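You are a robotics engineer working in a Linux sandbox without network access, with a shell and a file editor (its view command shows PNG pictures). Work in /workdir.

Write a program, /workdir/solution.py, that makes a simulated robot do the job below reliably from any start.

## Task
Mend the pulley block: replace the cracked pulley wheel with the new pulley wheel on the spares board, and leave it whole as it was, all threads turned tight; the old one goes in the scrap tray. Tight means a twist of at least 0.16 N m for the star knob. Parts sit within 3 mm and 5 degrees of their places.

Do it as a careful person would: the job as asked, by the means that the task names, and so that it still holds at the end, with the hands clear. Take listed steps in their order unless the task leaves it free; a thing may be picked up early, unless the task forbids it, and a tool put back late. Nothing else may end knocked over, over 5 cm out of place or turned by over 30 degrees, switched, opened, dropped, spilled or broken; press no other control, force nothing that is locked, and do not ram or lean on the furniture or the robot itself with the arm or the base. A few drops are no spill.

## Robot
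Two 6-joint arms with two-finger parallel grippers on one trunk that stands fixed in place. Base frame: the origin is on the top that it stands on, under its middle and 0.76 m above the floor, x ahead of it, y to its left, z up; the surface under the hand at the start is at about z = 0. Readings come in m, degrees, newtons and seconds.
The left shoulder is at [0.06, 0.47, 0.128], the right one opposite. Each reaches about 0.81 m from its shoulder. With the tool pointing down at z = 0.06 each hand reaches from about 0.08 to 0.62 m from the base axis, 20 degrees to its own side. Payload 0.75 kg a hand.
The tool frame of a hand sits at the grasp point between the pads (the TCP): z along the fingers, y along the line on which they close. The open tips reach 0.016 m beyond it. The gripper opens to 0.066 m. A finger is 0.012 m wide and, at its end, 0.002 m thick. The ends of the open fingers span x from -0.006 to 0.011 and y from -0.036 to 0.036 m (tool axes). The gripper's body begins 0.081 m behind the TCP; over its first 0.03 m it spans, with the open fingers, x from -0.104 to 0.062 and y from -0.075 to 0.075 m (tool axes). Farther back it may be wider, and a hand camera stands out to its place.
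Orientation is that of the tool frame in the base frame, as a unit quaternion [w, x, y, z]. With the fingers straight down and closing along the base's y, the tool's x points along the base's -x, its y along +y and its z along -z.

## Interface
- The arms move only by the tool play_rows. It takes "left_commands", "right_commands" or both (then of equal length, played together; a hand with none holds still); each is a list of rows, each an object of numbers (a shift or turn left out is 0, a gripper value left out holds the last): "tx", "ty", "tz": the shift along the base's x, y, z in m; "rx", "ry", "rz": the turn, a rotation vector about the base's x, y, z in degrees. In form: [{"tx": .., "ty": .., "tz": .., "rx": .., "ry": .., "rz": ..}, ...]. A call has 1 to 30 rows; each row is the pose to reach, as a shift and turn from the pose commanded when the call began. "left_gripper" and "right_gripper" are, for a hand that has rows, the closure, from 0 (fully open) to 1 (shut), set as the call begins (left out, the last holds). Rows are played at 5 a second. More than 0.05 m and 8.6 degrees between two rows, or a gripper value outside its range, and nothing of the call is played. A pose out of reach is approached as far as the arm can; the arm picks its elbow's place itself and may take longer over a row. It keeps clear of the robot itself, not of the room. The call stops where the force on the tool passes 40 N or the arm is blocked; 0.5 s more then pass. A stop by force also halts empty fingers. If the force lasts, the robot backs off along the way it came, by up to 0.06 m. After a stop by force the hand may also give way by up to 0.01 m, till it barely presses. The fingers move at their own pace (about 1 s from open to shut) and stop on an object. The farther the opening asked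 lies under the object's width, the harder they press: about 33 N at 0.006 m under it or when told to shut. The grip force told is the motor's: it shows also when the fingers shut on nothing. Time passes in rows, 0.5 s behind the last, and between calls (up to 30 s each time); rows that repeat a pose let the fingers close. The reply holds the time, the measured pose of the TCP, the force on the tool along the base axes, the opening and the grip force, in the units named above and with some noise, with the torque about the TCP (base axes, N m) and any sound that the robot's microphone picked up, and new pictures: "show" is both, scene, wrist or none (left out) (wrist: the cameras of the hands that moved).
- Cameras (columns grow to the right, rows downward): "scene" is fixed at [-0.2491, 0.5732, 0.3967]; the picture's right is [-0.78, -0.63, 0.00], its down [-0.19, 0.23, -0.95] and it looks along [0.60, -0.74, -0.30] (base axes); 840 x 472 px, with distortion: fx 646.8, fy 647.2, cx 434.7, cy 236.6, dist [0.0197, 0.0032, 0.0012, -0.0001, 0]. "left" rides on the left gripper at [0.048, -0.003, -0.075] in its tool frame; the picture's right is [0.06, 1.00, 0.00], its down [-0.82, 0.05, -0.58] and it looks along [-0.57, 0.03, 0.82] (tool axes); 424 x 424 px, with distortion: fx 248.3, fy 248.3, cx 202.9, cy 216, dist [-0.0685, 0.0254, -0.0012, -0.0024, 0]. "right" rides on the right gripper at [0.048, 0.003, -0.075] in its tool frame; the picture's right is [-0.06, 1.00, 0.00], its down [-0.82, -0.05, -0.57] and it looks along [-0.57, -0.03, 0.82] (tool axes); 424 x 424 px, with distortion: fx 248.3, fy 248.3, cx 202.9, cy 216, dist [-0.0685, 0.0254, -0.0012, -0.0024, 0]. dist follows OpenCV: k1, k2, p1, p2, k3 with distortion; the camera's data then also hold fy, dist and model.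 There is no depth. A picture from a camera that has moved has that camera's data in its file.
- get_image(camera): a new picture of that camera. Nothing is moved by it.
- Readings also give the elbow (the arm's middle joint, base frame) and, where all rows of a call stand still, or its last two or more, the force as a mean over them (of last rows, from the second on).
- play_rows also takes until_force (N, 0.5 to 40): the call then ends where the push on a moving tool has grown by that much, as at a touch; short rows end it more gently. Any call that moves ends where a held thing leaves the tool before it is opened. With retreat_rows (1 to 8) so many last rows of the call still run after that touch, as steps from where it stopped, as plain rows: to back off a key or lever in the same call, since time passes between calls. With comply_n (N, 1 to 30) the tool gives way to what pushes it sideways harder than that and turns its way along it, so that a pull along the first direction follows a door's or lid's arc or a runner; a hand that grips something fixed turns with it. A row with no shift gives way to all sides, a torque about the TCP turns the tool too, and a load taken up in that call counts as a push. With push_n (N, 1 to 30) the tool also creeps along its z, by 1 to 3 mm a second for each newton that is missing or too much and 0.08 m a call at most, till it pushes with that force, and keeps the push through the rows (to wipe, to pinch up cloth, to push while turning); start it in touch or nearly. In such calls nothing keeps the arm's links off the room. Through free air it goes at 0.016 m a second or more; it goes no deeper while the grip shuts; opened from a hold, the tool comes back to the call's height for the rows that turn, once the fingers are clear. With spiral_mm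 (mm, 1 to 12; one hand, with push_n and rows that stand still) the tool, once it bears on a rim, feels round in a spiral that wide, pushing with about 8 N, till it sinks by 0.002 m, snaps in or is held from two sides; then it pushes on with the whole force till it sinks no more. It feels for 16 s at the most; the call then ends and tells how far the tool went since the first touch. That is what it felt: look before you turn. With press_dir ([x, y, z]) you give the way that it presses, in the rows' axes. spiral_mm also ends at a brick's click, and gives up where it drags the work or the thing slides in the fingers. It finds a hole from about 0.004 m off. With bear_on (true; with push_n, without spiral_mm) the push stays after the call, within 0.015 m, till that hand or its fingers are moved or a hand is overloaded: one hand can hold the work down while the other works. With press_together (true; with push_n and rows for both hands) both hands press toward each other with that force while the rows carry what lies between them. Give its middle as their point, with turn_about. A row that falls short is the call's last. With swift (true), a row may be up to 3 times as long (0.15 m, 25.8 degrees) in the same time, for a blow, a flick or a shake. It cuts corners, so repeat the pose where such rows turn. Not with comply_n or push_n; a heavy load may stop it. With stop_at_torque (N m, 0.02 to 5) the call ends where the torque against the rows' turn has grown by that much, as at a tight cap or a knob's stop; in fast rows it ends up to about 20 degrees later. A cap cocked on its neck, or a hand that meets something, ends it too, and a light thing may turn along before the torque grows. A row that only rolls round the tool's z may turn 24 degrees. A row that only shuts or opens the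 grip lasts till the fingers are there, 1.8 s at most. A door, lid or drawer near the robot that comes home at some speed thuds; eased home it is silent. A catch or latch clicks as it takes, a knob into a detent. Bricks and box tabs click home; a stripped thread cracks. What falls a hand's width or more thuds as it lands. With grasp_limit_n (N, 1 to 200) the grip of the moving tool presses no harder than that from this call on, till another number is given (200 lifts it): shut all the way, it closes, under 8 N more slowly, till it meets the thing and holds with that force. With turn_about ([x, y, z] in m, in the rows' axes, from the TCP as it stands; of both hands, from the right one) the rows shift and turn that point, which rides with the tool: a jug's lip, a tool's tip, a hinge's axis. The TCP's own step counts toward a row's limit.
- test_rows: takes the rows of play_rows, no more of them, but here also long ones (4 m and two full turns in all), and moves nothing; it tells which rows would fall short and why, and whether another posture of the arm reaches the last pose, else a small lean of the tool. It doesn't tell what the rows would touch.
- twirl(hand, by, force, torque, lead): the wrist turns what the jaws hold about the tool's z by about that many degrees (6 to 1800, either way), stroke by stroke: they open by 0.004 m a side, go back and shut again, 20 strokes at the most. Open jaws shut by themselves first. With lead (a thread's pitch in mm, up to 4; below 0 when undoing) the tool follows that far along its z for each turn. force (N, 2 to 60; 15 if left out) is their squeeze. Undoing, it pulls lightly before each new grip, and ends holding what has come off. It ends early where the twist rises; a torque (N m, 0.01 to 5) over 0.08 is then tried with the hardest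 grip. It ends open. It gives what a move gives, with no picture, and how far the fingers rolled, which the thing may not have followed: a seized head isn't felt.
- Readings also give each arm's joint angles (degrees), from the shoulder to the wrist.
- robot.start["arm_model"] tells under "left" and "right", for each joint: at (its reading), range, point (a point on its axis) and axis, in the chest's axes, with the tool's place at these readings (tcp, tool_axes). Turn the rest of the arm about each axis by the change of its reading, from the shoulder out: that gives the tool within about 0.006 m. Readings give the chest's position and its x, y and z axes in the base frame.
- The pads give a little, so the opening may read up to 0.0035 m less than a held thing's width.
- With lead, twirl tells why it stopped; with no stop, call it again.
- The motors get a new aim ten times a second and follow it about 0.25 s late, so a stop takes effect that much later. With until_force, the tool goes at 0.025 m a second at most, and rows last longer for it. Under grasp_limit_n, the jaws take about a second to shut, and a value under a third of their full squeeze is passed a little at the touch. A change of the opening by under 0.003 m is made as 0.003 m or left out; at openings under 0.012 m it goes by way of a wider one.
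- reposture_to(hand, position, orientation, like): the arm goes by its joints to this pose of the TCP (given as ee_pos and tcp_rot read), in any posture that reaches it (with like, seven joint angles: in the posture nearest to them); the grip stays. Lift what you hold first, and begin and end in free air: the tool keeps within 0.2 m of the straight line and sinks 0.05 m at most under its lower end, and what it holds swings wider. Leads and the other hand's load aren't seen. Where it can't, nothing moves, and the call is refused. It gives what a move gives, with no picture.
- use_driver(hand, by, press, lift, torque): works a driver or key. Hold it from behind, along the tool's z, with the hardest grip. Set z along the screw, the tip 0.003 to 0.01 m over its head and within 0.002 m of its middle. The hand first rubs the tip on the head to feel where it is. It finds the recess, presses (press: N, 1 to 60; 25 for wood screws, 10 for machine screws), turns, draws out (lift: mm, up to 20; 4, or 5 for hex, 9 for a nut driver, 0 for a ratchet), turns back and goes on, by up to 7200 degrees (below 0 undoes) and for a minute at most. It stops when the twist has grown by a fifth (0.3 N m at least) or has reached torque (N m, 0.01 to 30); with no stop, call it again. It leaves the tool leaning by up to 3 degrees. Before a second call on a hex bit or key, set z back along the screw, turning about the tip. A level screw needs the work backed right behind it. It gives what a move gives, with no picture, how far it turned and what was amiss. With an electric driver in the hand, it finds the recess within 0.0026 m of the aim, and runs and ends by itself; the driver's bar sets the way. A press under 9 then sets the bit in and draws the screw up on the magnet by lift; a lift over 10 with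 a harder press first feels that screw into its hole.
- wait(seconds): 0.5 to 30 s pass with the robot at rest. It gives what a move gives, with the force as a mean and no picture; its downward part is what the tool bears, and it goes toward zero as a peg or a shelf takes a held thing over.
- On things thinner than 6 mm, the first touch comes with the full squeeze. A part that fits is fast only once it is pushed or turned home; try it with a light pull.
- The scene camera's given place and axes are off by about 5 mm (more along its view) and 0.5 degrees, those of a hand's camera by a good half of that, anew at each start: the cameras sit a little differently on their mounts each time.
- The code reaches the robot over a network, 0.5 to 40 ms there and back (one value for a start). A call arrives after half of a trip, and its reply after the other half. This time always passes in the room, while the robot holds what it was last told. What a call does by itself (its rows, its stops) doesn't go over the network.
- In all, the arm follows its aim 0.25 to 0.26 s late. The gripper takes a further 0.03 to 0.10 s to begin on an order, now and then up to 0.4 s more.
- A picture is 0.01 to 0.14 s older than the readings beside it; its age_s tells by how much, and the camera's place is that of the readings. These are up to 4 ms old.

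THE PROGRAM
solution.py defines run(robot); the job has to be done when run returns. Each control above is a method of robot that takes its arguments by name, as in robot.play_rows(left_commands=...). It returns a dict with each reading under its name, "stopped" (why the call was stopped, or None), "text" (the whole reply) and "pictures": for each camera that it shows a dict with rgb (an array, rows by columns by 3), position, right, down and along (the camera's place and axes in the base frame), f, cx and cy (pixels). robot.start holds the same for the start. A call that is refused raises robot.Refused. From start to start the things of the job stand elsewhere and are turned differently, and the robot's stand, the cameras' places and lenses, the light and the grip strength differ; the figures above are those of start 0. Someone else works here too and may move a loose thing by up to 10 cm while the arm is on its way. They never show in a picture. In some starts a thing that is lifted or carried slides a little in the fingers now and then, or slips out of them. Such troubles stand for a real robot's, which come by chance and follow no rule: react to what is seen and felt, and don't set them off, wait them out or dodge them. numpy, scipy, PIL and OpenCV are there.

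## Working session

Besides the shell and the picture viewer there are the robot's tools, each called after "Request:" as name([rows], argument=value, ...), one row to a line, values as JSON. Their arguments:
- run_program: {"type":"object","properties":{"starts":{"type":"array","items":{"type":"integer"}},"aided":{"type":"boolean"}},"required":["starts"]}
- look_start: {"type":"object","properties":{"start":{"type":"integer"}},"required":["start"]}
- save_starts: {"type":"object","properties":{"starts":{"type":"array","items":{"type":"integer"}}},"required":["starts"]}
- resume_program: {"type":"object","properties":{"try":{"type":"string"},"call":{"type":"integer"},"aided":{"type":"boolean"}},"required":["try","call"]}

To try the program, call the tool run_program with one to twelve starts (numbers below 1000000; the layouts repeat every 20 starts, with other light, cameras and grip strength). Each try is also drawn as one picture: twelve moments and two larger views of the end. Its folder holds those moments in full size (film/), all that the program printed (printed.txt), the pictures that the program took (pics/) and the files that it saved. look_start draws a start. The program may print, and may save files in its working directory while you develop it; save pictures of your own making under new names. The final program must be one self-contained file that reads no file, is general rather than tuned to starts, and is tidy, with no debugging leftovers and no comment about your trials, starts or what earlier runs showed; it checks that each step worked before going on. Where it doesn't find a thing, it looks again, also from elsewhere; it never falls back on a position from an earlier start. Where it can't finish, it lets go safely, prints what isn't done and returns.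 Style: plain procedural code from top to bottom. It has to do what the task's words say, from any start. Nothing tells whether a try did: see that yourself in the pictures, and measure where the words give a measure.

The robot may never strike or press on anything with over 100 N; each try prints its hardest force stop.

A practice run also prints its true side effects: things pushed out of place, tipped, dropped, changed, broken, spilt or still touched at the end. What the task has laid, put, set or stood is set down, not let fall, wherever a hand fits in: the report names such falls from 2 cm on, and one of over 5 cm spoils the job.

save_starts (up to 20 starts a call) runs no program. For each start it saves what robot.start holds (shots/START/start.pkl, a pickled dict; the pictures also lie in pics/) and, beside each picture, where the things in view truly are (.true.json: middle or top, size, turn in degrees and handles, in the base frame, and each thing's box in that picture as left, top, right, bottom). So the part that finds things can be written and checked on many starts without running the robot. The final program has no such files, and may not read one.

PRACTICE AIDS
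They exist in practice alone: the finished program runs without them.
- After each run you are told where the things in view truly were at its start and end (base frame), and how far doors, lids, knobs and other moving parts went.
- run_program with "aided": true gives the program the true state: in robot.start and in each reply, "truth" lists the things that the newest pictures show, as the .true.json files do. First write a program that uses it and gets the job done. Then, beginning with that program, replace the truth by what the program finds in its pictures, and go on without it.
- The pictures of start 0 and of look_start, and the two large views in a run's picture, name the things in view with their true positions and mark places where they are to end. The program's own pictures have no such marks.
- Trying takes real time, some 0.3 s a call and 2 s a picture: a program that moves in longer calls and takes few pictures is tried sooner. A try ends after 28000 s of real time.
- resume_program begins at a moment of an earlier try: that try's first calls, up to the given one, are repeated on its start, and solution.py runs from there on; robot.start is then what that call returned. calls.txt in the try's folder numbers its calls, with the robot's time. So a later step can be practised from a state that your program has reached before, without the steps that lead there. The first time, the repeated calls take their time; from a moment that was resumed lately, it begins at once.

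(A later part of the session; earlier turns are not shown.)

```bash
cd /workdir && cat src/a_geom.py src/b_fit.py
```

```text
import itertools
import types

import cv2
import numpy as np
from scipy.optimize import least_squares
from scipy.spatial.transform import Rotation

MM = 0.001
UP = np.array([0.0, 0.0, 1.0])
JOINTS = [0, 1, 3, 4, 5, 6]

JAW = 0.066  # widest opening of the fingers
TIP = 0.0173  # from the TCP to the fingertips
CARRY = 0.125  # height of the TCP at which a held part clears the block

# The block, in its own frame: x runs through both studs, z up from the bench.
BASE_HALF = (0.115, 0.045)
BASE_TOP = 0.012
STUD_X = 0.05
STUD_SHOULDER = 0.062
STUD_TOP = 0.076
KNOB_FOOT = 0.0665
PITCH = 0.00125

S = types.SimpleNamespace()  # what the program knows at the moment


class Trouble(Exception):
    """A step did not work and cannot be repeated."""


class Slipped(Trouble):
    """The held part has left the fingers."""


# ---------------------------------------------------------------- geometry

def pose(rot=None, pos=(0, 0, 0)):
    out = np.eye(4)
    if rot is not None:
        out[:3, :3] = rot
    out[:3, 3] = pos
    return out


def turn(vector):
    return cv2.Rodrigues(np.asarray(vector, float))[0]


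def yaw(degrees):
    return turn(UP * np.radians(degrees))


def twist(six):
    return pose(turn(six[3:]), six[:3])


def inv(a):
    return pose(a[:3, :3].T, -a[:3, :3].T @ a[:3, 3])


def apply(a, points):
    return np.asarray(points) @ a[:3, :3].T + a[:3, 3]


def shifted(a, by):
    return pose(a[:3, :3], a[:3, 3] + by)


def at_height(a, z):
    return shifted(a, (z - a[2, 3]) * UP)


def gap(a, b):
    """Shift and turn (base axes) that take pose b to pose a."""
    return np.r_[a[:3, 3] - b[:3, 3], Rotation.from_matrix(a[:3, :3] @ b[:3, :3].T).as_rotvec()]


def norm(v):
    return float(np.linalg.norm(v))


def heading(v):
    return float(np.degrees(np.arctan2(v[1], v[0])))


def wrapped(angle, period=360.0):
    return (angle + period / 2) % period - period / 2


def bearing(a):
    return heading(a[:3, 0])


def upright(position, head):
    return pose(yaw(head), position)


def tilt(a):
    return float(np.degrees(np.arccos(np.clip(a[2, 2], -1, 1))))


def pointing_down(head, lean=0.0):
    """Fingers down, camera facing the given heading; lean swings the fingertips that way."""
    return yaw(head) @ turn([0, -np.radians(lean), 0]) @ np.diag([-1.0, 1.0, -1.0])


def ring(radius, z, x=0.0, y=0.0, count=24):
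    a = np.linspace(0, 2 * np.pi, count, endpoint=False)
    return np.c_[x + radius * np.cos(a), y + radius * np.sin(a), np.full(count, z)]


def cylinder(radius, low, high, x=0.0):
    return np.r_[ring(radius, low, x), ring(radius, high, x)]


def box(half_x, half_y, low, high):
    return np.array([[x, y, z] for x in (-half_x, half_x) for y in (-half_y, half_y) for z in (low, high)])


def from_axis(points, at, half):
    """Level distance of points from a line that runs that far either way along a pose's x."""
    local = apply(inv(upright(at[:3, 3], bearing(at))), points)
    return np.hypot(np.maximum(np.abs(local[..., 0]) - half, 0), local[..., 1])


# ---------------------------------------------------------------- the arm's model

def read_arm_model(start):
    model = start["arm_model"]["right"]
    chest = np.array(start["chest position"])
    axes = np.array(model["axis"])[JOINTS]
    S.axes = axes / np.linalg.norm(axes, axis=1)[:, None]
    S.points = np.array(model["point"])[JOINTS] + chest
    S.at = np.array(model["at"])[JOINTS]
    S.limits = np.array(model["range"])[JOINTS]
    S.tool = pose(Rotation.from_matrix(np.array(model["tool_axes"]).T).as_matrix(), model["tcp"] + chest)


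def chain(q):
    """Tool pose, joint axes and points on them at the joint angles q."""
    total, axes, points = np.eye(4), [], []
    for axis, point, angle in zip(S.axes, S.points, np.radians(q - S.at)):
        axes.append(total[:3, :3] @ axis)
        points.append(apply(total, point))
        rot = turn(axis * angle)
        total = total @ pose(rot, point - rot @ point)
    return total @ S.tool, np.array(axes), np.array(points)


def solve_joints(target, q):
    q = np.array(q, float)
    for _ in range(60):
        tool, axes, points = chain(q)
        jac = np.r_[np.cross(axes, tool[:3, 3] - points).T, axes.T]
        step = np.linalg.solve(jac.T @ jac + 1e-6 * np.eye(6), jac.T @ gap(target, tool))
        size = np.abs(step).max()
        q += np.degrees(step) * min(1.0, 0.3 / (size + 1e-12))
        if size < 1e-6:
            break
    return q


def read_pose(reply):
    w, x, y, z = reply["right_tcp_rot"]
    return pose(Rotation.from_quat([x, y, z, w]).as_matrix(), reply["right_ee_pos"])


def read_joints(reply):
    return solve_joints(read_pose(reply), np.array(reply["right_joint angles"])[JOINTS])


def levers(q):
    """The lever on which the hand's weight bends each joint, in metres."""
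    tool, axes, points = chain(q)
    return np.einsum("ij,ij->i", np.cross(apply(tool, [0.01, 0, -0.12]) - points, -UP), axes)


def joint_errors(lever, cal):
    """True joint angles less the read ones: a zero error and a bend under load."""
    return cal[:6] + cal[6:12] * lever


def true_pose(q):
    return chain(q + joint_errors(levers(q), S.cal))[0]


def joints_for(target, near):
    q = solve_joints(target, near)
    return q - joint_errors(levers(q), S.cal)


def outward(point):
    """Heading from the shoulder to a point."""
    return heading(point[:2] - S.points[0, :2])


def joints_near(target, near):
    """Joint angles for a true pose, with the wrist's roll inside its range."""
    seed = np.array(near, float)
    seed[0] = outward(target[:3, 3])
    seed[5] = wrapped(seed[0] - heading(-target[:3, 0]))
    return joints_for(target, seed)


def reachable(target):
    """Whether the joints reach a pose, with the gripper's body clear of the arm's own foot."""
    q = joints_near(target, [0, 20, 100, 0, 60, 0])
    inside = (q > S.limits[:, 0] + 4).all() and (q < S.limits[:, 1] - 4).all() and q[2] > 25
    x, y, z = chain(q)[0][:3, 3] - S.points[0] * [1, 1, 0]
    clear = z > 0.1 or np.hypot(x, y) > 0.148 + 0.042 * min(1, abs(q[5]) / 55)
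    return inside and clear and norm(gap(target, true_pose(q))) < 0.005


def camera_mount(cal):
    return S.nominal_mount @ twist(np.r_[cal[12:15] * MM, np.radians(cal[15:18])])


# ---------------------------------------------------------------- pictures

def camera_of(pic):
    return true_pose(pic["q"]) @ camera_mount(S.cal)


def project(pic, points):
    """Pixels of points given in the camera's frame."""
    z = np.maximum(points[..., 2], 1e-3)
    x, y = points[..., 0] / z, points[..., 1] / z
    k1, k2, p1, p2, k3 = pic["dist"]
    r = np.minimum(x * x + y * y, 2.5)
    g = 1 + r * (k1 + r * (k2 + r * k3))
    return np.stack([pic["f"] * (x * g + 2 * p1 * x * y + p2 * (r + 2 * x * x)) + pic["cx"],
                     pic["fy"] * (y * g + p1 * (r + 2 * y * y) + 2 * p2 * x * y) + pic["cy"]], -1)


def rays(pic, pixels):
    matrix = np.array([[pic["f"], 0, pic["cx"]], [0, pic["fy"], pic["cy"]], [0, 0, 1]])
    flat = cv2.undistortPoints(np.asarray(pixels, float).reshape(-1, 1, 2), matrix, np.array(pic["dist"]))
    return np.c_[flat[:, 0], np.ones(len(flat))]


def on_plane(pic, pixels, z):
    camera = camera_of(pic)
    ray = rays(pic, pixels) @ camera[:3, :3].T
    return camera[:3, 3] + ray * ((z - camera[2, 3]) / np.minimum(ray[:, 2], -1e-3))[:, None]


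def sample(image, pixels, fill=None):
    maps = np.clip(pixels, -99, 9999).astype(np.float32).reshape(len(pixels), -1, 2)
    border = cv2.BORDER_REPLICATE if fill is None else cv2.BORDER_CONSTANT
    out = cv2.remap(image, maps, None, cv2.INTER_LINEAR, borderMode=border, borderValue=fill or 0)
    return out.reshape(pixels.shape[:-1] + image.shape[2:])


def paint(mask, pic, points):
    """Marks the outline of a convex body, given by points in the camera's frame."""
    points = points[points[:, 2] > 0.005]
    if len(points) > 2:
        pixels = np.clip(project(pic, points), -3000, 3000)
        cv2.fillConvexPoly(mask, cv2.convexHull(np.round(pixels).astype(np.int32)), 1)


# ---------------------------------------------------------------- outlines

# One finger in the tool's frame, with y counted outward from its pad.
FINGER = np.array([[9, 0, 16], [-1, 0, 16], [9, 2, 16], [-1, 2, 16], [-7, 1, -21], [11.5, 1, -21], [11, 20, -21],
                   [-7, 20, -21], [-13, 2, -70], [13, 2, -70], [13, 50, -35], [13, 40, -70]]) * MM
FINGER_SLIDE = np.array([[x, y, z] for x in (-12, 15) for y in (22, 75) for z in (-36, -60)]) * MM


def hidden(pic, bodies=()):
    """Mask of what the fingers and the given convex bodies (points in the base frame) cover."""
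    mask = np.zeros(pic["rgb"].shape[:2], np.uint8)
    from_tool = inv(camera_mount(S.cal))
    for side in (1, -1):
        for shape in (FINGER, FINGER_SLIDE):
            paint(mask, pic, apply(from_tool, (shape + [0, pic["opening"] / 2, 0]) * [1, side, 1]))
    from_base = inv(camera_of(pic))
    for body in bodies:
        paint(mask, pic, apply(from_base, body))
    mask[[0, -1]] = 1
    mask[:, [0, -1]] = 1
    return cv2.dilate(mask, np.ones((3, 3), np.uint8))


def edges(points, along, outward, foot=None):
    """Rows of an outline: point, direction, outward side, and the height at which the edge shows
    when its wall faces the camera."""
    return np.c_[points, along, outward, points[:, 2] if foot is None else np.full(len(points), foot)]


def edge_line(a, b, count, outward, foot=None):
    a, b = np.array(a, float), np.array(b, float)
    points = a + np.linspace(0, 1, count)[:, None] * (b - a)
    return edges(points, np.tile((b - a) / norm(b - a), (count, 1)), np.tile(outward, (count, 1)), foot)


def edge_ring(radius, z, count, x=0.0, y=0.0, foot=None):
    out = ring(1.0, 0.0, count=count)
    return edges(ring(radius, z, x, y, count), np.cross(UP, out), out, foot)


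def edge_box(half_x, half_y, z, step, corner, foot=None):
    """A rectangle with round corners."""
    x, y = half_x - corner, half_y - corner
    pieces = []
    for s in (1, -1):
        pieces.append(edge_line([-x, s * half_y, z], [x, s * half_y, z], int(2 * x / step), [0, s, 0], foot))
        pieces.append(edge_line([s * half_x, -y, z], [s * half_x, y, z], int(3 * y / step), [s, 0, 0], foot))
        for t in (1, -1):
            arc = edge_ring(corner, z, 4 * int(2 * corner / step + 1), s * x, t * y, foot)
            pieces.append(arc[(s * arc[:, 6] > 0.1) & (t * arc[:, 7] > 0.1)])
    return np.concatenate(pieces)


def facing(outline, eye):
    """The points of an outline as they show from one or many places given in its own frame."""
    toward = ((eye[..., None, :] - outline[:, :3]) * outline[:, 6:9]).sum(-1) > 0
    return outline[:, :3] + (toward * (outline[:, 9] - outline[:, 2]))[..., None] * UP


def measure_edges(view, seen, outline, reach, contrast):
    """Looks across the projected outline for the steepest change of a colour image, or for the
    steepest outward rise of a grey one."""
    pic, image, mask = view
    points = facing(outline, inv(seen)[:3, 3])
    pixels = project(pic, apply(seen, points))
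    along = project(pic, apply(seen, points + 1e-4 * outline[:, 3:6])) - pixels
    across = project(pic, apply(seen, points + 1e-4 * outline[:, 6:9])) - pixels
    normal = np.c_[along[:, 1], -along[:, 0]] / (np.linalg.norm(along, axis=1)[:, None] + 1e-12)
    normal *= np.where((normal * across).sum(1) < 0, -1, 1)[:, None]
    steps = np.arange(-reach - 1, reach + 1.01, 0.25)
    lines = pixels[:, None] + steps[None, :, None] * normal[:, None]
    profile = sample(image, lines)
    rise = profile[:, 6:] - profile[:, :-6]
    if rise.ndim == 3:
        rise = np.linalg.norm(rise, axis=2)
    rise[sample(mask, lines[:, 3:-3], fill=1) > 0] = 0
    steps, rows = steps[3:-3], np.arange(len(outline))
    best = np.clip((rise * (1 - 0.5 * (steps / (reach + 1)) ** 2)).argmax(1), 1, len(steps) - 2)
    before, peak, after = rise[rows, best - 1], rise[rows, best], rise[rows, best + 1]
    offset = steps[best] + 0.125 * np.clip((before - after) / np.minimum(before - 2 * peak + after, -1e-6), -4, 4)
    visible = sample(mask, pixels, fill=1) == 0
    found = visible & (peak > contrast) & (np.minimum(before, after) > 0) & (np.abs(offset) < reach)
    return points[found], (pixels + offset[:, None] * normal)[found], normal[found], int(visible.sum())


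def fit_outline(view, outline, guess, spread, reaches, contrast=5):
    """Fits a thing's pose to the edges in a view: a picture, the image to search and a mask.

    spread says how far (mm and degrees, in the thing's axes) the pose may be off the guess.
    """
    spread = np.r_[np.array(spread[:3]) * MM, np.radians(spread[3:])]
    seen, six = inv(camera_of(view[0])) @ guess, np.zeros(6)
    for reach in reaches:
        points, goal, normal, visible = measure_edges(view, seen @ twist(six), outline, reach, contrast)

        def misfit(x):
            return ((project(view[0], apply(seen @ twist(x), points)) - goal) * normal).sum(1)

        for _ in range(4):
            miss = misfit(six)
            jac = np.stack([(misfit(six + 1e-6 * e) - miss) / 1e-6 for e in np.eye(6)], 1)
            scale = max(0.4, reach / 4)
            weight = 1 / (1 + (miss / scale) ** 2) / (2 * scale) ** 2
            info = (jac * weight[:, None]).T @ jac
            six -= np.linalg.solve(info + np.diag(spread ** -2), jac.T @ (weight * miss) + six / spread ** 2)
    good = int((np.abs(misfit(six)) < 0.8).sum())
    return types.SimpleNamespace(at=guess @ twist(six), info=info, good=good, share=good / max(1, visible))


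def smooth(pic):
    return cv2.GaussianBlur(pic["rgb"].astype(np.float32), (0, 0), 0.9)


def colours(pic):
    """The picture, with its dark tones lifted."""
    return cv2.GaussianBlur(np.sqrt(pic["rgb"].astype(np.float32) * 255), (0, 0), 0.6)


def brightness(pic):
    return cv2.GaussianBlur(pic["rgb"][..., 0].astype(np.float32), (0, 0), 0.6)
```

```bash
cd /workdir && cat src/c_move.py src/d_block.py
```

```text
# ---------------------------------------------------------------- moving

PRELOAD = np.array([0.5, 0.5, 0.8, 0.7, 0.8, 0.7])  # run-up of each joint before a fine stop, degrees


def note(reply):
    S.reply, S.q = reply, read_joints(reply)
    S.stopped = bool(reply["stopped"]) or "out of reach" in reply["text"]
    if S.stopped:
        restart_aim()
    if S.held and opening() < S.held.kind.width - 0.008:
        raise Slipped("the %s has slipped" % S.held.kind.name)


def hand():
    return true_pose(S.q)


def opening():
    return S.reply["right_finger_gap"]


def row_of(six):
    return dict(zip(("tx", "ty", "tz", "rx", "ry", "rz"), map(float, np.r_[six[:3], np.degrees(six[3:])])))


def lag_terms(q, sides):
    """How far the aim must lead the joints is these terms times S.lag: each joint's sag, its friction
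    on the side that it came from, and the offset (mm, degrees) of the robot's aim from ours."""
    tool, axes, points = chain(q)
    back = np.linalg.pinv(np.r_[np.cross(axes, tool[:3, 3] - points).T, axes.T], 1e-3)
    return np.c_[np.eye(6), np.diag(sides), np.degrees(back[:, :3]) * MM, back[:, 3:] @ tool[:3, :3]]


def learn_lag():
    """One step of a Kalman filter, after the arm has come to rest in free air."""
    terms = lag_terms(S.q, S.sides)
    gain = S.lag_cover @ terms.T @ np.linalg.inv(terms @ S.lag_cover @ terms.T + np.eye(6) * 0.13 ** 2)
    S.lag = S.lag + gain @ np.clip(S.aim - S.q - terms @ S.lag, -1.5, 1.5)
    S.lag_cover = S.lag_cover - gain @ terms @ S.lag_cover


def doubt_lag(sag):
    S.lag_cover = S.lag_cover + np.diag(np.r_[sag * np.array([0.4, 1, 1, 0.4, 0.6, 0.4]), [sag / 8] * 6, [0] * 6] ** 2)


def restart_aim():
    """After a stop the robot aims at where the hand stands."""
    S.goal, S.aim, S.sides = S.q.copy(), S.q.copy(), np.zeros(6)
    S.lag[12:] = 0
    S.lag_cover[12:], S.lag_cover[:, 12:] = 0, 0
    S.lag_cover[12:, 12:] = np.diag([3, 3, 4, 0.7, 0.7, 0.5]) ** 2
    doubt_lag(0.3)


def play(path, free=True, **options):
    """Plays a path of joint angles. Returns False if the robot stopped it."""
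    doubt_lag(0.08 + 0.01 * min(15, np.abs(path[-1] - S.goal)[1:5].max()))
    aims = [S.aim]
    for q in path:
        S.sides = np.clip(S.sides + (q - S.goal) / 0.08, -1, 1)
        S.goal = q
        last, aim = aims[-1], q + lag_terms(q, S.sides) @ S.lag
        step = gap(chain(aim)[0], chain(last)[0])
        rolls_only = np.abs(aim - last)[:5].max() < 0.6
        count = int(max(norm(step[:3]) / 0.045, np.degrees(norm(step[3:])) / (23.5 if rolls_only else 8))) + 1
        aims += [last + (aim - last) * (k + 1) / count for k in range(count)]
    aims = aims[1:]
    while aims:
        batch, aims = aims[:30], aims[30:]
        first = chain(S.aim)[0]
        S.aim = batch[-1]
        note(S.robot.play_rows(right_commands=[row_of(gap(chain(a)[0], first)) for a in batch], **options))
        if S.stopped:
            return False
    if free:
        learn_lag()
    return True


def line(start, target, step=0.025, ease=True):
    """Joint angles along a straight way from the joint angles start to a true pose."""
    first = true_pose(start)
    way = gap(target, first)
    roll = joints_near(target, start)[5] - start[5]
    swing = np.radians(wrapped(heading(-target[:3, 0]) - heading(-first[:3, 0])))
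    needed = np.radians(outward(target[:3, 3]) - outward(first[:3, 3]) - roll)
    swing += 2 * np.pi * np.round((needed - swing) / (2 * np.pi))
    rest = Rotation.from_matrix(turn(-swing * UP) @ target[:3, :3] @ first[:3, :3].T).as_rotvec()
    count = int(np.ceil(max(norm(way[:3]) / step, np.degrees(np.hypot(swing, norm(rest))) / 5.5, 1)))
    shares = list(np.arange(1, count + 1) / count)
    if ease and norm(way[:3]) / count > 0.004:
        shares = [0.4 / count] + shares[:-1] + [1 - 0.4 / count, 1 - 0.1 / count, 1]
    path, q = [], start
    for share in shares:
        goal = pose(turn(share * swing * UP) @ turn(share * rest) @ first[:3, :3], first[:3, 3] + share * way[:3])
        q = joints_for(goal, q)
        if norm(gap(goal, true_pose(q))) > 0.02:
            raise Trouble("the way leads out of the arm's reach")
        path.append(q)
    return path


def move(*targets, step=0.025, free=True, **options):
    path = [S.goal]
    for target in targets:
        path += line(path[-1], target, step)
    return play(path[1:] + [path[-1]], free, **options)


def aimed():
    return true_pose(S.goal)


def travel(target, over=CARRY):
    """Goes to a pose through free air: up, across and down."""
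    for attempt in range(3):
        here = aimed()
        stops = [target]
        if norm(gap(target, here)[:2]) > 0.012 or norm(gap(target, here)[3:]) > 0.3:
            height = over + 0.03 * attempt
            stops = [at_height(p, height) for p in (here, target) if p[2, 3] < height - 0.004] + stops
        if move(*stops):
            return
    raise Trouble("the arm is blocked")


def creep(z, step=0.0015):
    """Moves straight up or down where the hand may meet something; returns how far it stays short."""
    start = aimed()
    move(at_height(start, z), step=step, free=False)
    return (z - hand()[2, 3]) * np.sign(z - start[2, 3])


def measure_drag():
    """The force that the joints' friction alone shows while the hand rises here."""
    creep(aimed()[2, 3] + 0.012, 0.002)
    S.drag = -S.reply["right_ft_force"][2]


def held_back():
    """Whether something holds the rising hand back."""
    return -S.reply["right_ft_force"][2] > S.drag + 6.5


def settle(target, within=0.5 * MM, tries=5):
    """Stops at a pose as closely as the joints allow, with each joint ready to go on downward."""
    if norm(gap(target, aimed())[:3]) > 0.005 or norm(gap(target, aimed())[3:]) > 0.1:
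        move(shifted(target, 0.003 * UP))
    for attempt in range(tries):
        q = joints_near(target, S.goal)
        lower = joints_for(shifted(target, -0.01 * UP), q) - q
        run_up = PRELOAD * np.array([1, np.sign(lower[1]), np.sign(lower[2]), -1, np.sign(lower[4]), 1])
        play([q - run_up * k for k in (1, 1, 0.7, 0.45, 0.25, 0.1, 0, 0)])
        miss = gap(target, hand())
        if max(norm(miss[:2]), abs(miss[2]) / 2) < within * (1 + 0.2 * attempt) and norm(miss[3:]) < 0.012:
            return


def grip(width):
    """Sets the opening; 0 shuts the fingers."""
    for _ in range(3):
        note(S.robot.play_rows(right_commands=[{}] * 3, right_gripper=float(np.clip(1 - width / JAW, 0, 1))))
        if not S.stopped:
            return


def spin(degrees, rise=0.0, rate=20, **options):
    """Rolls the wrist alone, anticlockwise from above, while the hand rises that far."""
    count = int(abs(degrees) / rate) + 1
    start = S.goal.copy()
    end = joints_for(shifted(true_pose(start), rise * UP), start) if rise else start.copy()
    end[5] = start[5] - degrees
    return play([start + (end - start) * min(1, (k + 1) / count) for k in range(count + 1)], **options)


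def measure_friction():
    """Rocks all joints to and fro, so that the filter learns how far each trails its aim."""
    middle, swing = S.goal.copy(), np.array([2.0, 2.5, -2.5, -2.0, 2.5, 2.0])
    for side in (1, -1, 1, -1):
        play([middle + swing * side * k for k in (-0.3, 0.3, 0.7, 0.9, 1, 1)])


def clear_left_arm():
    """The left arm is not needed: it goes to its own side."""
    way = np.array([0.3, 0.42, 0.28]) - S.reply["left_ee_pos"]
    if way[1] > 0:
        count = int(norm(way) / 0.03) + 2
        note(S.robot.play_rows(left_commands=[row_of(np.r_[way * (k + 1) / count, 0, 0, 0]) for k in range(count)]))


def look():
    """A picture from the hand, with the joint angles and the opening that go with it."""
    note(S.robot.play_rows(right_commands=[{}], show="wrist"))
    return dict(S.reply["pictures"]["right"], q=S.q.copy(), opening=opening())


def start_up(robot):
    S.robot, S.held = robot, None
    read_arm_model(robot.start)
    note(robot.start)
    pic = robot.start["pictures"]["right"]
    axes = Rotation.from_matrix(np.c_[pic["right"], pic["down"], pic["along"]]).as_matrix()
    S.nominal_mount = inv(read_pose(robot.start)) @ pose(axes, pic["position"])
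    S.cal = np.zeros(18)
    S.lag = np.r_[np.zeros(6), 0.14, 1.0, 0.45, 0.1, 0.25, 0.22, np.zeros(6)]
    S.lag_cover = np.diag(np.r_[0.2, 1, 1, 0.2, 1, 0.2, 0.06, 0.3, 0.2, 0.06, 0.12, 0.12, np.zeros(6)]) ** 2
    S.views, S.finger_view, S.block = [], None, None
    S.things, S.pics = [], []
    restart_aim()
    learn_lag()


# ---------------------------------------------------------------- the block and the calibration

# How far the arm's zeros, its bends and the camera's mount may be off.
CAL_SPREAD = np.array([1.5, 1, 1, 3, 3, 3, 0.01, 1.5, 1.5, 5, 5, 0.01, 3, 3, 3, 0.35, 0.35, 0.35])
BASE_OUTLINE = np.concatenate([edge_box(*BASE_HALF, BASE_TOP, 0.005, 0.0124, foot=0)] + [
    edge_ring(0.0049, BASE_TOP + 0.0006, 12, x, y) for x in (0.101, -0.101) for y in (0.028, -0.028)])
STACK = [box(0.082, 0.019, 0.05, 0.058)] + [
    cylinder(radius, low, high, x) for x in (STUD_X, -STUD_X) for radius, low, high in ((0.03, 0.02, 0.042),
                                                                                         (0.021, 0.06, 0.093))]


def held_body(pic):
    return [apply(true_pose(pic["q"]) @ S.held.hold, S.held.kind.body)] if S.held else []


def fit_block(pic, guess, spread, reaches):
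    """Fits the dark base against the brighter bench."""
    view = pic, brightness(pic), hidden(pic, [apply(guess, body) for body in STACK] + held_body(pic))
    return fit_outline(view, BASE_OUTLINE, guess, spread, reaches, 4)


def fit_block_freely(pic, guess):
    for reaches in ((14, 10, 6, 4), (4, 2.5, 2)):
        fit = fit_block(pic, guess, [20, 20, 8, 4, 4, 6], reaches)
        guess = fit.at
    return fit if fit.share > 0.62 and fit.good > 50 else None


def set_block(at):
    S.block = upright(apply(at, [0, 0, 0.05]) * [1, 1, 0], bearing(at))


def add_view(pic, fit):
    """Keeps a sighting of the block for the calibration."""
    cover = np.linalg.inv(fit.info + np.diag([1e2] * 3 + [1.0] * 3)) + np.diag([0.2 * MM] * 3 + [0.001] * 3) ** 2
    weight = np.linalg.cholesky(np.linalg.inv(cover)).T
    S.views.append((pic["q"], levers(pic["q"]), inv(camera_of(pic)) @ fit.at, weight))


def calibrate():
    """Fits the arm's errors, the camera's mount and the block's place to all sightings."""
    def unpack(x):
        return x[:18] * CAL_SPREAD, upright([x[18] / 100, x[19] / 100, 0], x[20])

    def misfit(x):
        cal, block = unpack(x)
        mount, out = camera_mount(cal), [x[:18]]
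        for q, lever, seen, weight in S.views:
            camera = chain(q + joint_errors(lever, cal))[0] @ mount
            miss = weight @ gap(inv(camera @ seen) @ block, np.eye(4))
            out.append(miss / (1 + miss @ miss / 25) ** 0.25)
        if S.finger_view is not None:
            out.append(inv(mount @ S.finger_view)[:3, 3] / (0.3 * MM))
        return np.concatenate(out)

    start = np.r_[S.cal / CAL_SPREAD, S.block[:2, 3] * 100, bearing(S.block)]
    S.cal, S.block = unpack(least_squares(misfit, start, method="lm", max_nfev=200, ftol=1e-4).x)


def fit_fingers(pics):
    """Where the open fingers stand in the camera's view tells how the camera sits on the hand."""
    pad = [0, np.mean([pic["opening"] for pic in pics]) / 2, 0]
    lines = [([7.5, 0, 16], [0.5, 0, 16], 8, [0, 0, 1]), ([-1.4, 0, 11.8], [-8.7, 0, -32], 16, [-1, 0, 0]),
             ([10, 3.4, 11.8], [10, 25, -5.5], 16, [0, 0.6, 0.8])]
    outline = np.concatenate([edge_line(np.array(a) * MM + pad, np.array(b) * MM + pad, count, side)
                              for a, b, count, side in lines])
    outline = np.r_[outline, outline * [1, -1, 1, 1, -1, 1, 1, -1, 1, 1]]
    image = np.percentile([brightness(pic) for pic in pics], 80, axis=0).astype(np.float32)
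    view = pics[0], image, np.zeros(image.shape, np.uint8)
    fit = fit_outline(view, outline, true_pose(pics[0]["q"]), [8, 8, 8, 0.05, 0.05, 0.05], (24, 12, 6, 3, 2), 8)
    if fit.share > 0.6:
        S.finger_view = inv(camera_of(pics[0])) @ fit.at


def spot_block(pic):
    """Two red knobs a stud's distance apart, with the base's outline under them."""
    rgb = smooth(pic)
    red = (rgb[..., 0] - rgb[..., 1:].max(2)) / (rgb[..., 0] + 25) > 0.36
    knobs, fits = [], []
    for contour in cv2.findContours(red.astype(np.uint8), cv2.RETR_EXTERNAL, cv2.CHAIN_APPROX_NONE)[0]:
        middle, sides, _ = cv2.minAreaRect(on_plane(pic, contour[:, 0], 0.085)[:, :2].astype(np.float32))
        if 0.024 < min(sides) and max(sides) < 0.07:
            knobs.append(np.r_[middle, 0])
    for a, b in itertools.combinations(knobs, 2):
        if abs(norm(a - b) - 2 * STUD_X) < 0.022:
            away = outward((a + b) / 2)
            fits.append(fit_block_freely(pic, upright((a + b) / 2, away + wrapped(heading(a - b) - away, 180))))
    return max((fit for fit in fits if fit and tilt(fit.at) < 14), key=lambda fit: fit.good, default=None)


def look_at(point, head, height, lean=0.0):
    """A picture from that height over the bench, with the point clear of the fingers and what they hold."""
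    aside = 0.5 * (height + 0.075) if S.held else 0
    for head, lean in [(head, lean)] + [(outward(point), more) for more in (0, 10, 20, 30, 40)]:
        back = (height + 0.075 - point[2]) * np.tan(np.radians(12 + lean)) - 0.048 + 0.075 * np.sin(np.radians(lean))
        spot = min((point - yaw(head) @ [back, side, 0] for side in (aside, -aside)), key=lambda p: abs(p[0] - 0.25))
        target = pose(pointing_down(head, lean), np.r_[spot[:2], height])
        if reachable(target):
            travel(target)
            break
    return look()


def find_block():
    for x, y, head in ((0.26, -0.16, 90), (0.26, -0.28, 90), (0.28, -0.04, 80), (0.3, -0.2, 20), (0.22, -0.36, 60)):
        pic = look_at(np.array([x, y, 0]), head, 0.27)
        fit = spot_block(pic)
        if fit:
            set_block(fit.at)
            add_view(pic, fit)
            calibrate()
            return
    raise Trouble("the pulley block was not found")


def survey_block():
    """Looks at the block from many sides, and so learns where the hand truly is."""
    pics = []
    axis, away = bearing(S.block), outward(S.block[:3, 3])
    views = [(axis, 0, 0.2, 0), (axis, -0.03, 0.15, 14), (away + 65, 0, 0.17, 0), (away + 120, 0, 0.16, -10),
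             (away + 30, 0, 0.16, -12), (away - 40, 0, 0.18, 12), (away - 90, 0, 0.15, 0), (away - 140, 0, 0.17, 0),
             (away - 70, 0, 0.23, -8), (axis, 0.06, 0.135, 0), (axis, -0.05, 0.135, 0)]
    for head, along, height, lean in views:
        pic = look_at(apply(S.block, [along, 0, 0.03]), head, height, lean)
        pics.append(pic)
        fit = fit_block_freely(pic, S.block) or spot_block(pic)
        if fit:
            add_view(pic, fit)
            calibrate()
    if len(S.views) < 7:
        raise Trouble("the pulley block could not be measured")
    fit_fingers(pics)
    calibrate()
    return pics
```

```bash
cd /workdir && cat src/e_parts.py src/f_bench.py
```

```text
# ---------------------------------------------------------------- the parts and how they are found

def knob_outline():
    out = ring(1.0, 0.0, count=60)
    angle = 6 * np.arctan2(out[:, 1], out[:, 0])[:, None]
    radius = 0.0182 - 0.00173 * np.cos(angle)
    along = np.cross(UP, out) * radius + out * 0.0104 * np.sin(angle)
    along /= np.linalg.norm(along, axis=1)[:, None]
    return np.r_[edges(out * radius + 0.0235 * UP, along, np.cross(along, UP), 0.0135), edge_ring(0.00405, 0.0255, 16)]


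def kind_of(name, outline, face, tint, width, height, half=0.0, period=0, pad=0.003, step=0.0015):
    """face: points on the top. tint: their least and most green and blue to red, with the bench's as 1.
    half: how much farther it reaches along x than across. period: the turn after which it looks the same
    (0 if round). pad: where it lies along the tool's x when held. step: the grid on which it is sought."""
    body = box(half + width / 2, width / 2, 0, height) if half else cylinder(width / 2 + MM, 0, height)
    return types.SimpleNamespace(name=name, outline=outline, face=face, tint=np.array(tint), width=width,
                                 height=height, half=half, period=period, pad=pad, step=step, body=body)


GREY, GOLD, RED, TAN = (0.9, 1.7, 1.18, 2.8), (0.6, 1.15, 0, 0.66), (0, 0.62, 0, 1), (0.8, 1.25, 0.5, 1.2)
INWARD = np.array([1, 1, 1, 1, 1, 1, -1, -1, -1, 1])  # makes an outline that of a bore
WHEEL_OUTLINE = np.r_[edge_ring(0.029, 0.0201, 40, foot=0.002), edge_ring(0.011, 0.021, 20), edge_ring(0.0083, 0.021, 16)]
KNOB = kind_of("star knob", knob_outline(), ring(0.011, 0.025, count=8), RED, 0.0392, 0.0255, period=60, pad=0)
WASHER = kind_of("washer", np.r_[edge_ring(0.0119, 0.0083, 28, foot=0.0006), edge_ring(0.012, 0.0083, 16),
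                                 edge_ring(0.0055, 0.0083, 16)], ring(0.0087, 0.008, count=8), GREY, 0.0238, 0.008)
SPACER = kind_of("spacer", np.r_[edge_ring(0.0099, 0.0086, 36, foot=0.0003),
                                 edge_ring(0.0058, 0.0087, 16, foot=0.0002) * INWARD],
                 ring(0.0078, 0.009, count=8), GOLD, 0.0199, 0.009)
PLATE = kind_of("cover plate", np.r_[edge_box(0.0803, 0.0172, 0.008, 0.005, 0.002), edge_ring(0.0057, 0.008, 16, STUD_X),
                                     edge_ring(0.0057, 0.008, 16, -STUD_X)],
                ring(1.0, 1.0, count=8) * [0.04, 0.011, 0.008], GREY, 0.0348, 0.008, 0.063, 180, step=0.002)
OLD_WHEEL = kind_of("cracked wheel", np.r_[WHEEL_OUTLINE, edge_ring(0.029, 0.0201, 20)], ring(0.024, 0.02, count=8), TAN,
                    0.0572, 0.02)
NEW_WHEEL = kind_of("new wheel", np.r_[WHEEL_OUTLINE, edge_ring(0.0131, 0.021, 20), edge_ring(0.0054, 0.021, 12)],
                    ring(0.024, 0.02, count=8), GREY, 0.0572, 0.02)
TRAY = kind_of("scrap tray", edge_box(0.065, 0.065, 0.032, 0.007, 0.012, foot=0.01), ring(0.055, 0.004, count=12), GOLD,
               0.13, 0.032, period=90, step=0.004)
BASE = kind_of("pulley block", BASE_OUTLINE, box(0.093, 0.015, BASE_TOP, BASE_TOP), GREY, 0.09, BASE_TOP, 0.07, 180,
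               step=0.003)
TRAY_FLOOR = 0.004


def new_thing(kind, seat=None, at=None):
    """seat: its place on the block. at: its place off the block."""
    thing = types.SimpleNamespace(kind=kind, seat=seat, at=at, fitted=at is None, hold=None)
    S.things.append(thing)
    return thing


def place_of(thing):
    return S.block @ thing.seat if thing.fitted else thing.at


def tint_of(rgb):
    return (rgb[..., 1:] + 3) / (rgb[..., :1] + 3)


def has_tint(kind, rgb):
    tint = tint_of(rgb) / tint_of(S.bench)
    return ((tint >= kind.tint[::2]) & (tint <= kind.tint[1::2])).all(-1)


def view_for(thing, pic, at):
    """The picture prepared for a search, with the fingers, what they hold and a stud through the thing masked.
    Of the tray, whose rim has many edges, only the yellow shape is kept."""
    top = at[2, 3] + thing.kind.height
    bodies = [] if thing is S.held else held_body(pic)
    if BASE_TOP < at[2, 3] and top < STUD_TOP:
        bodies += [apply(S.block, cylinder(0.0052, top, STUD_TOP, x)) for x in (STUD_X, -STUD_X)]
    image = colours(pic)
    if thing.kind is TRAY:
        image = np.clip(tint_of(smooth(pic)) / tint_of(S.bench), 0.4, 0.9)[..., 1:].astype(np.float32) * 200
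    return pic, image, hidden(pic, bodies)


def scan(kind, view, around, reach, turns, step):
    """The poses on a level grid round a given one where the picture looks most like the kind."""
    pic, image, mask = view
    rgb = smooth(pic)
    camera = camera_of(pic)
    line = np.arange(-int(reach / step), int(reach / step) + 1) * step
    middle = kind.height / 2 * UP
    middles = apply(around, middle) + np.stack(np.meshgrid(line, line, [0]), -1).reshape(-1, 3)
    outline = kind.outline[::1 + len(kind.outline) // 70]
    found = []
    for rot in turns:
        grid = middles - rot @ middle
        pixels = project(pic, apply(inv(camera), grid[:, None] + kind.face @ rot.T))
        clear = sample(mask, pixels, fill=1) == 0
        places = grid[(has_tint(kind, sample(rgb, pixels)) & clear).sum(1) >= np.maximum(2, 0.6 * clear.sum(1))]
        if len(places):
            points = facing(outline, (camera[:3, 3] - places) @ rot)
            inner, outer = [project(pic, apply(inv(camera), places[:, None] + (points + side * outline[:, 6:9]) @ rot.T))
                            for side in (-0.6 * step, 0.6 * step)]
            clear = (sample(mask, inner, fill=1) == 0) & (sample(mask, outer, fill=1) == 0)
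            change = np.linalg.norm(sample(image, outer) - sample(image, inner), axis=-1)
            score = (change / (change + 25) * clear).sum(1) / np.maximum(clear.sum(1), 0.6 * len(outline))
            found += [(score[i], pose(rot, places[i])) for i in np.argsort(-score)[:60]]
    peaks = []
    for _, at in sorted(found, key=lambda item: -item[0]):
        if len(peaks) < 4 and all(norm(apply(at, 2 * middle) - apply(other, 2 * middle)) > 1.5 * step for other in peaks):
            peaks.append(at)
    return peaks


def turns_of(kind, around, swing, tilts=(0,)):
    """The orientations in which to try a kind: turned either way by up to swing, and tilted."""
    stride = np.degrees(1.6 * kind.step / (kind.half + kind.width / 2))
    count = int(np.ceil(min(swing, kind.period / 2) / stride))
    leans = [np.radians(angle) * axis for angle in tilts for axis in ring(1.0, 0.0, count=12 if angle else 1)]
    return [around[:3, :3] @ turn(lean) @ yaw(k * stride) for lean in leans for k in range(-count, count + 1)]


def refine(kind, view, guess, rise, lean, reaches):
    """Fits a kind near a guess, whose height (mm) and tilt (degrees) may be that far off."""
    return fit_outline(view, kind.outline, guess, [3, 3, rise, lean, lean, 6 if kind.period else 0.01], reaches)


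def is_another(thing, at, eye):
    """Whether what shows at a pose lies in line with a like part, or a loose one, whose place is known."""
    ray = apply(at, thing.kind.height * UP) - eye
    others = [other for other in S.things if other is not thing and other is not S.held and other.kind is not TRAY]
    tops = [apply(place_of(other), other.kind.height * UP) for other in others
            if other.kind is thing.kind or not other.fitted]
    return thing.kind is not TRAY and any(norm(np.cross(top - eye, ray)) < 0.005 * norm(ray) for top in tops)


def find(thing, pic, around, reach, swing=12, step=None, least=0.66, rises=(0,)):
    """The pose of a thing within reach of a given one, or None if the picture doesn't show it."""
    kind, eye = thing.kind, camera_of(pic)[:3, 3]
    view = view_for(thing, pic, around)
    turns = turns_of(kind, around, swing)
    guesses = [at for rise in rises for at in scan(kind, view, shifted(around, rise * UP), reach, turns, step or kind.step)]
    fits = [refine(kind, view, at, 0.5, 0.3, (4, 3, 2, 2)) for at in guesses]
    fits = [fit for fit in fits if thing is S.held or not is_another(thing, fit.at, eye)]
    best = max(fits, key=lambda fit: fit.good, default=None)
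    if best and best.share < 0.8 and kind is not TRAY:
        ray, level = eye - best.at[:3, 3], best
        for lift in np.array([0, 0.1, 0.2, -0.15]) * kind.width:
            raised = shifted(level.at, ray * lift / ray[2])
            for at in scan(kind, view, raised, 0.08 * kind.width, turns_of(kind, raised, 0, (0, 7, 14, 21)), 0.8 * kind.step):
                fit = refine(kind, view, at, 4, 6, (3, 2, 2))
                if fit.good > max(best.good, 1.2 * level.good + 3) and fit.share > 0.75 and fit.at[2, 3] > -0.002:
                    best = fit
    least = min(least, 0.55) if kind is TRAY else least
    return best.at if best and best.share > least and best.good > 0.3 * len(kind.outline) else None


def look_closely(thing, around):
    head = bearing(around) if thing.kind is PLATE else bearing(S.block)
    head = bearing(S.block) + wrapped(head - bearing(S.block), 180)
    pic = look_at(around[:3, 3], head, 0.2 if thing.kind.half or thing.kind is TRAY else 0.15)
    return find(thing, pic, around, 0.02, 30 if thing.kind is KNOB else 12)


def search(thing, near, rises=(0, 0.01)):
    """Seeks a thing from high up, first round a given point and then all over the bench.
    rises: the heights at which it may lie near that point."""
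    spots = [np.array([x, y, 0]) for x in (0.14, 0.3) for y in (-0.6, -0.45, -0.3, -0.15, 0, 0.12) if x > 0.2 or -0.4 < y < -0.1]
    first = np.r_[min(near[0], 0.33), near[1], 0]
    views = [(first, head, rises) for head in (90, 20, 150)]
    views += [(spot, 90, (0, 0.01)) for spot in sorted(spots, key=lambda p: norm(p - first))]
    for point, head, heights in views:
        pic = look_at(point, head, 0.25)
        S.pics.append(pic)
        rough = find(thing, pic, pose(None, point), 0.2, 180, 1.6 * thing.kind.step, 0.4, heights)
        at = look_closely(thing, rough) if rough is not None and rough[0, 3] < 0.47 else None
        if at is not None:
            return at
    raise Trouble("the %s was not found" % thing.kind.name)


def locate(thing):
    """Finds a loose thing where it was last seen, or wherever it has got to."""
    at = look_closely(thing, thing.at)
    thing.at = search(thing, thing.at[:3, 3]) if at is None else at


def track_block(pic, spread):
    """Follows small moves of the block, which stands loose on the bench."""
    reaches = (10, 7, 5, 3, 2) if spread > 2 else (4, 3, 2)
    fit = fit_block(pic, S.block, [spread, spread, 0.5, 0.2, 0.2, spread / 2], reaches)
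    if fit.share > 0.75 and fit.good > (55 if spread > 2 else 20):
        set_block(fit.at)
        return True
    return False


def sight_block():
    """Measures the block's place anew, and seeks it if it has been moved."""
    for along, swing, height in ((-0.05, 0, 0.16), (-0.04, 0, 0.22), (0, 40, 0.24), (0.02, -50, 0.2)) * 2:
        pic = look_at(apply(S.block, [along, 0, 0]), bearing(S.block) + swing, height)
        if track_block(pic, 8):
            return pic
        view = pic, colours(pic), hidden(pic, held_body(pic))
        for guess in scan(BASE, view, S.block, 0.12, turns_of(BASE, S.block, 30), BASE.step):
            fit = fit_block_freely(pic, guess)
            if fit and fit.share > 0.75:
                set_block(fit.at)
                break
    raise Trouble("the pulley block was lost from sight")


def cracked_side(pics):
    """The stud whose wheel is the pale, worn one: its rim shows on both sides of the cover plate."""
    shades = []
    for x in (-STUD_X, STUD_X):
        rim = apply(S.block, [[x + a, y, 0.041] for a in (-0.008, 0, 0.008) for y in (-0.024, 0.024)])
        seen = []
        for pic in pics:
            pixels = project(pic, apply(inv(camera_of(pic)), rim[:, None]))
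            seen += list(has_tint(OLD_WHEEL, sample(smooth(pic), pixels))[sample(hidden(pic), pixels, fill=1) == 0])
        shades.append(np.mean(seen))
    if abs(shades[0] - shades[1]) < 0.15:
        raise Trouble("the cracked wheel could not be told from the sound one")
    return -STUD_X if shades[0] > shades[1] else STUD_X


# ---------------------------------------------------------------- room on the bench

CELL = 0.005
CELLS = np.stack(np.meshgrid(np.arange(-0.1, 0.6, CELL), np.arange(-0.7, 0.2, CELL), [0], indexing="ij"), -1)[:, :, 0]


def bench_seen(pic):
    """The colour of each cell of the bench in a picture, and which cells it shows."""
    points = apply(inv(camera_of(pic)), CELLS)
    pixels = project(pic, points)
    shown = (sample(hidden(pic), pixels, fill=1) == 0) & (points[..., 2] > 0.6 * np.linalg.norm(points, axis=-1))
    return sample(smooth(pic), pixels), shown


def learn_bench_colour(pics):
    band = np.abs(from_axis(CELLS, S.block, BASE.half) - 0.09) < 0.02
    S.bench = np.median(np.concatenate([rgb[shown & band] for rgb, shown in map(bench_seen, pics)]), axis=0)


def map_bench(pics):
    """How far each cell lies from anything that is not bare bench, the block aside."""
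    votes = np.zeros(CELLS.shape[:2], int)
    for rgb, shown in map(bench_seen, pics):
        alike = (np.abs(np.log(tint_of(rgb) / tint_of(S.bench))) < [0.07, 0.1]).all(-1)
        votes += shown * np.where(alike & (rgb[..., 0] > 0.3 * S.bench[0]), 3, -2)
    bare = (votes > 0) | (from_axis(CELLS, S.block, BASE.half) < 0.085)
    bare = cv2.medianBlur(bare.astype(np.uint8), 5)
    bare[[0, -1]] = 0
    bare[:, [0, -1]] = 0
    S.room = cv2.distanceTransform(bare, cv2.DIST_L2, 5) * CELL


def from_thing(points, kind, at):
    """Level distance of points from a thing's edge; for the tray, from its wall."""
    if kind is TRAY:
        return np.abs(np.abs(apply(inv(at), points)[..., :2]).max(-1) - 0.063) - 0.003
    return from_axis(points, at, kind.half) - kind.width / 2


def clearance(points, but):
    """Level distance of points from the block's base and from all loose things but one."""
    gaps = [from_thing(points, thing.kind, thing.at) for thing in S.things if thing is not but and thing.at is not None]
    base = np.maximum(np.abs(apply(inv(S.block), points)[..., :2]) - BASE_HALF, 0)
    return np.min(gaps + [np.linalg.norm(base, axis=-1)], axis=0)


def free_spot(part):
    """A place near the block where a part can lie and be taken again, well away from other things."""
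    kind, axis = part.kind, S.block[:3, 0]
    reach = np.linalg.norm(CELLS[..., :2] - S.points[0, :2], axis=-1)
    apart, room = np.inf, np.inf
    for along in np.linspace(-kind.half, kind.half, 5 if kind.half else 1):
        points = CELLS + along * axis
        apart = np.minimum(apart, clearance(points, part))
        room = np.minimum(room, sample(S.room, (points - CELLS[0, 0])[..., 1::-1] / CELL, fill=0))
    allowed = (room > kind.width / 2 + 0.012) & (from_axis(CELLS, S.block, 0.08) > 0.095)
    allowed &= (reach > 0.21) & (reach < 0.52) & (np.linalg.norm(CELLS, axis=-1) > 0.15)
    allowed &= apart > kind.width / 2 + 0.014
    cost = from_axis(CELLS, S.block, 0.03) + 2 * np.maximum(0.08 - room, 0) + np.maximum(CELLS[..., 0] - 0.28, 0)
    cost += 12 * np.maximum(kind.width / 2 + 0.025 - apart, 0) + 2 * np.maximum(-0.35 - CELLS[..., 1], 0)
    cost += np.maximum(0.25 - reach, 0)
    if not allowed.any():
        raise Trouble("there is no room on the bench for the %s" % kind.name)
    return upright(CELLS[allowed][cost[allowed].argmin()], bearing(S.block))
```

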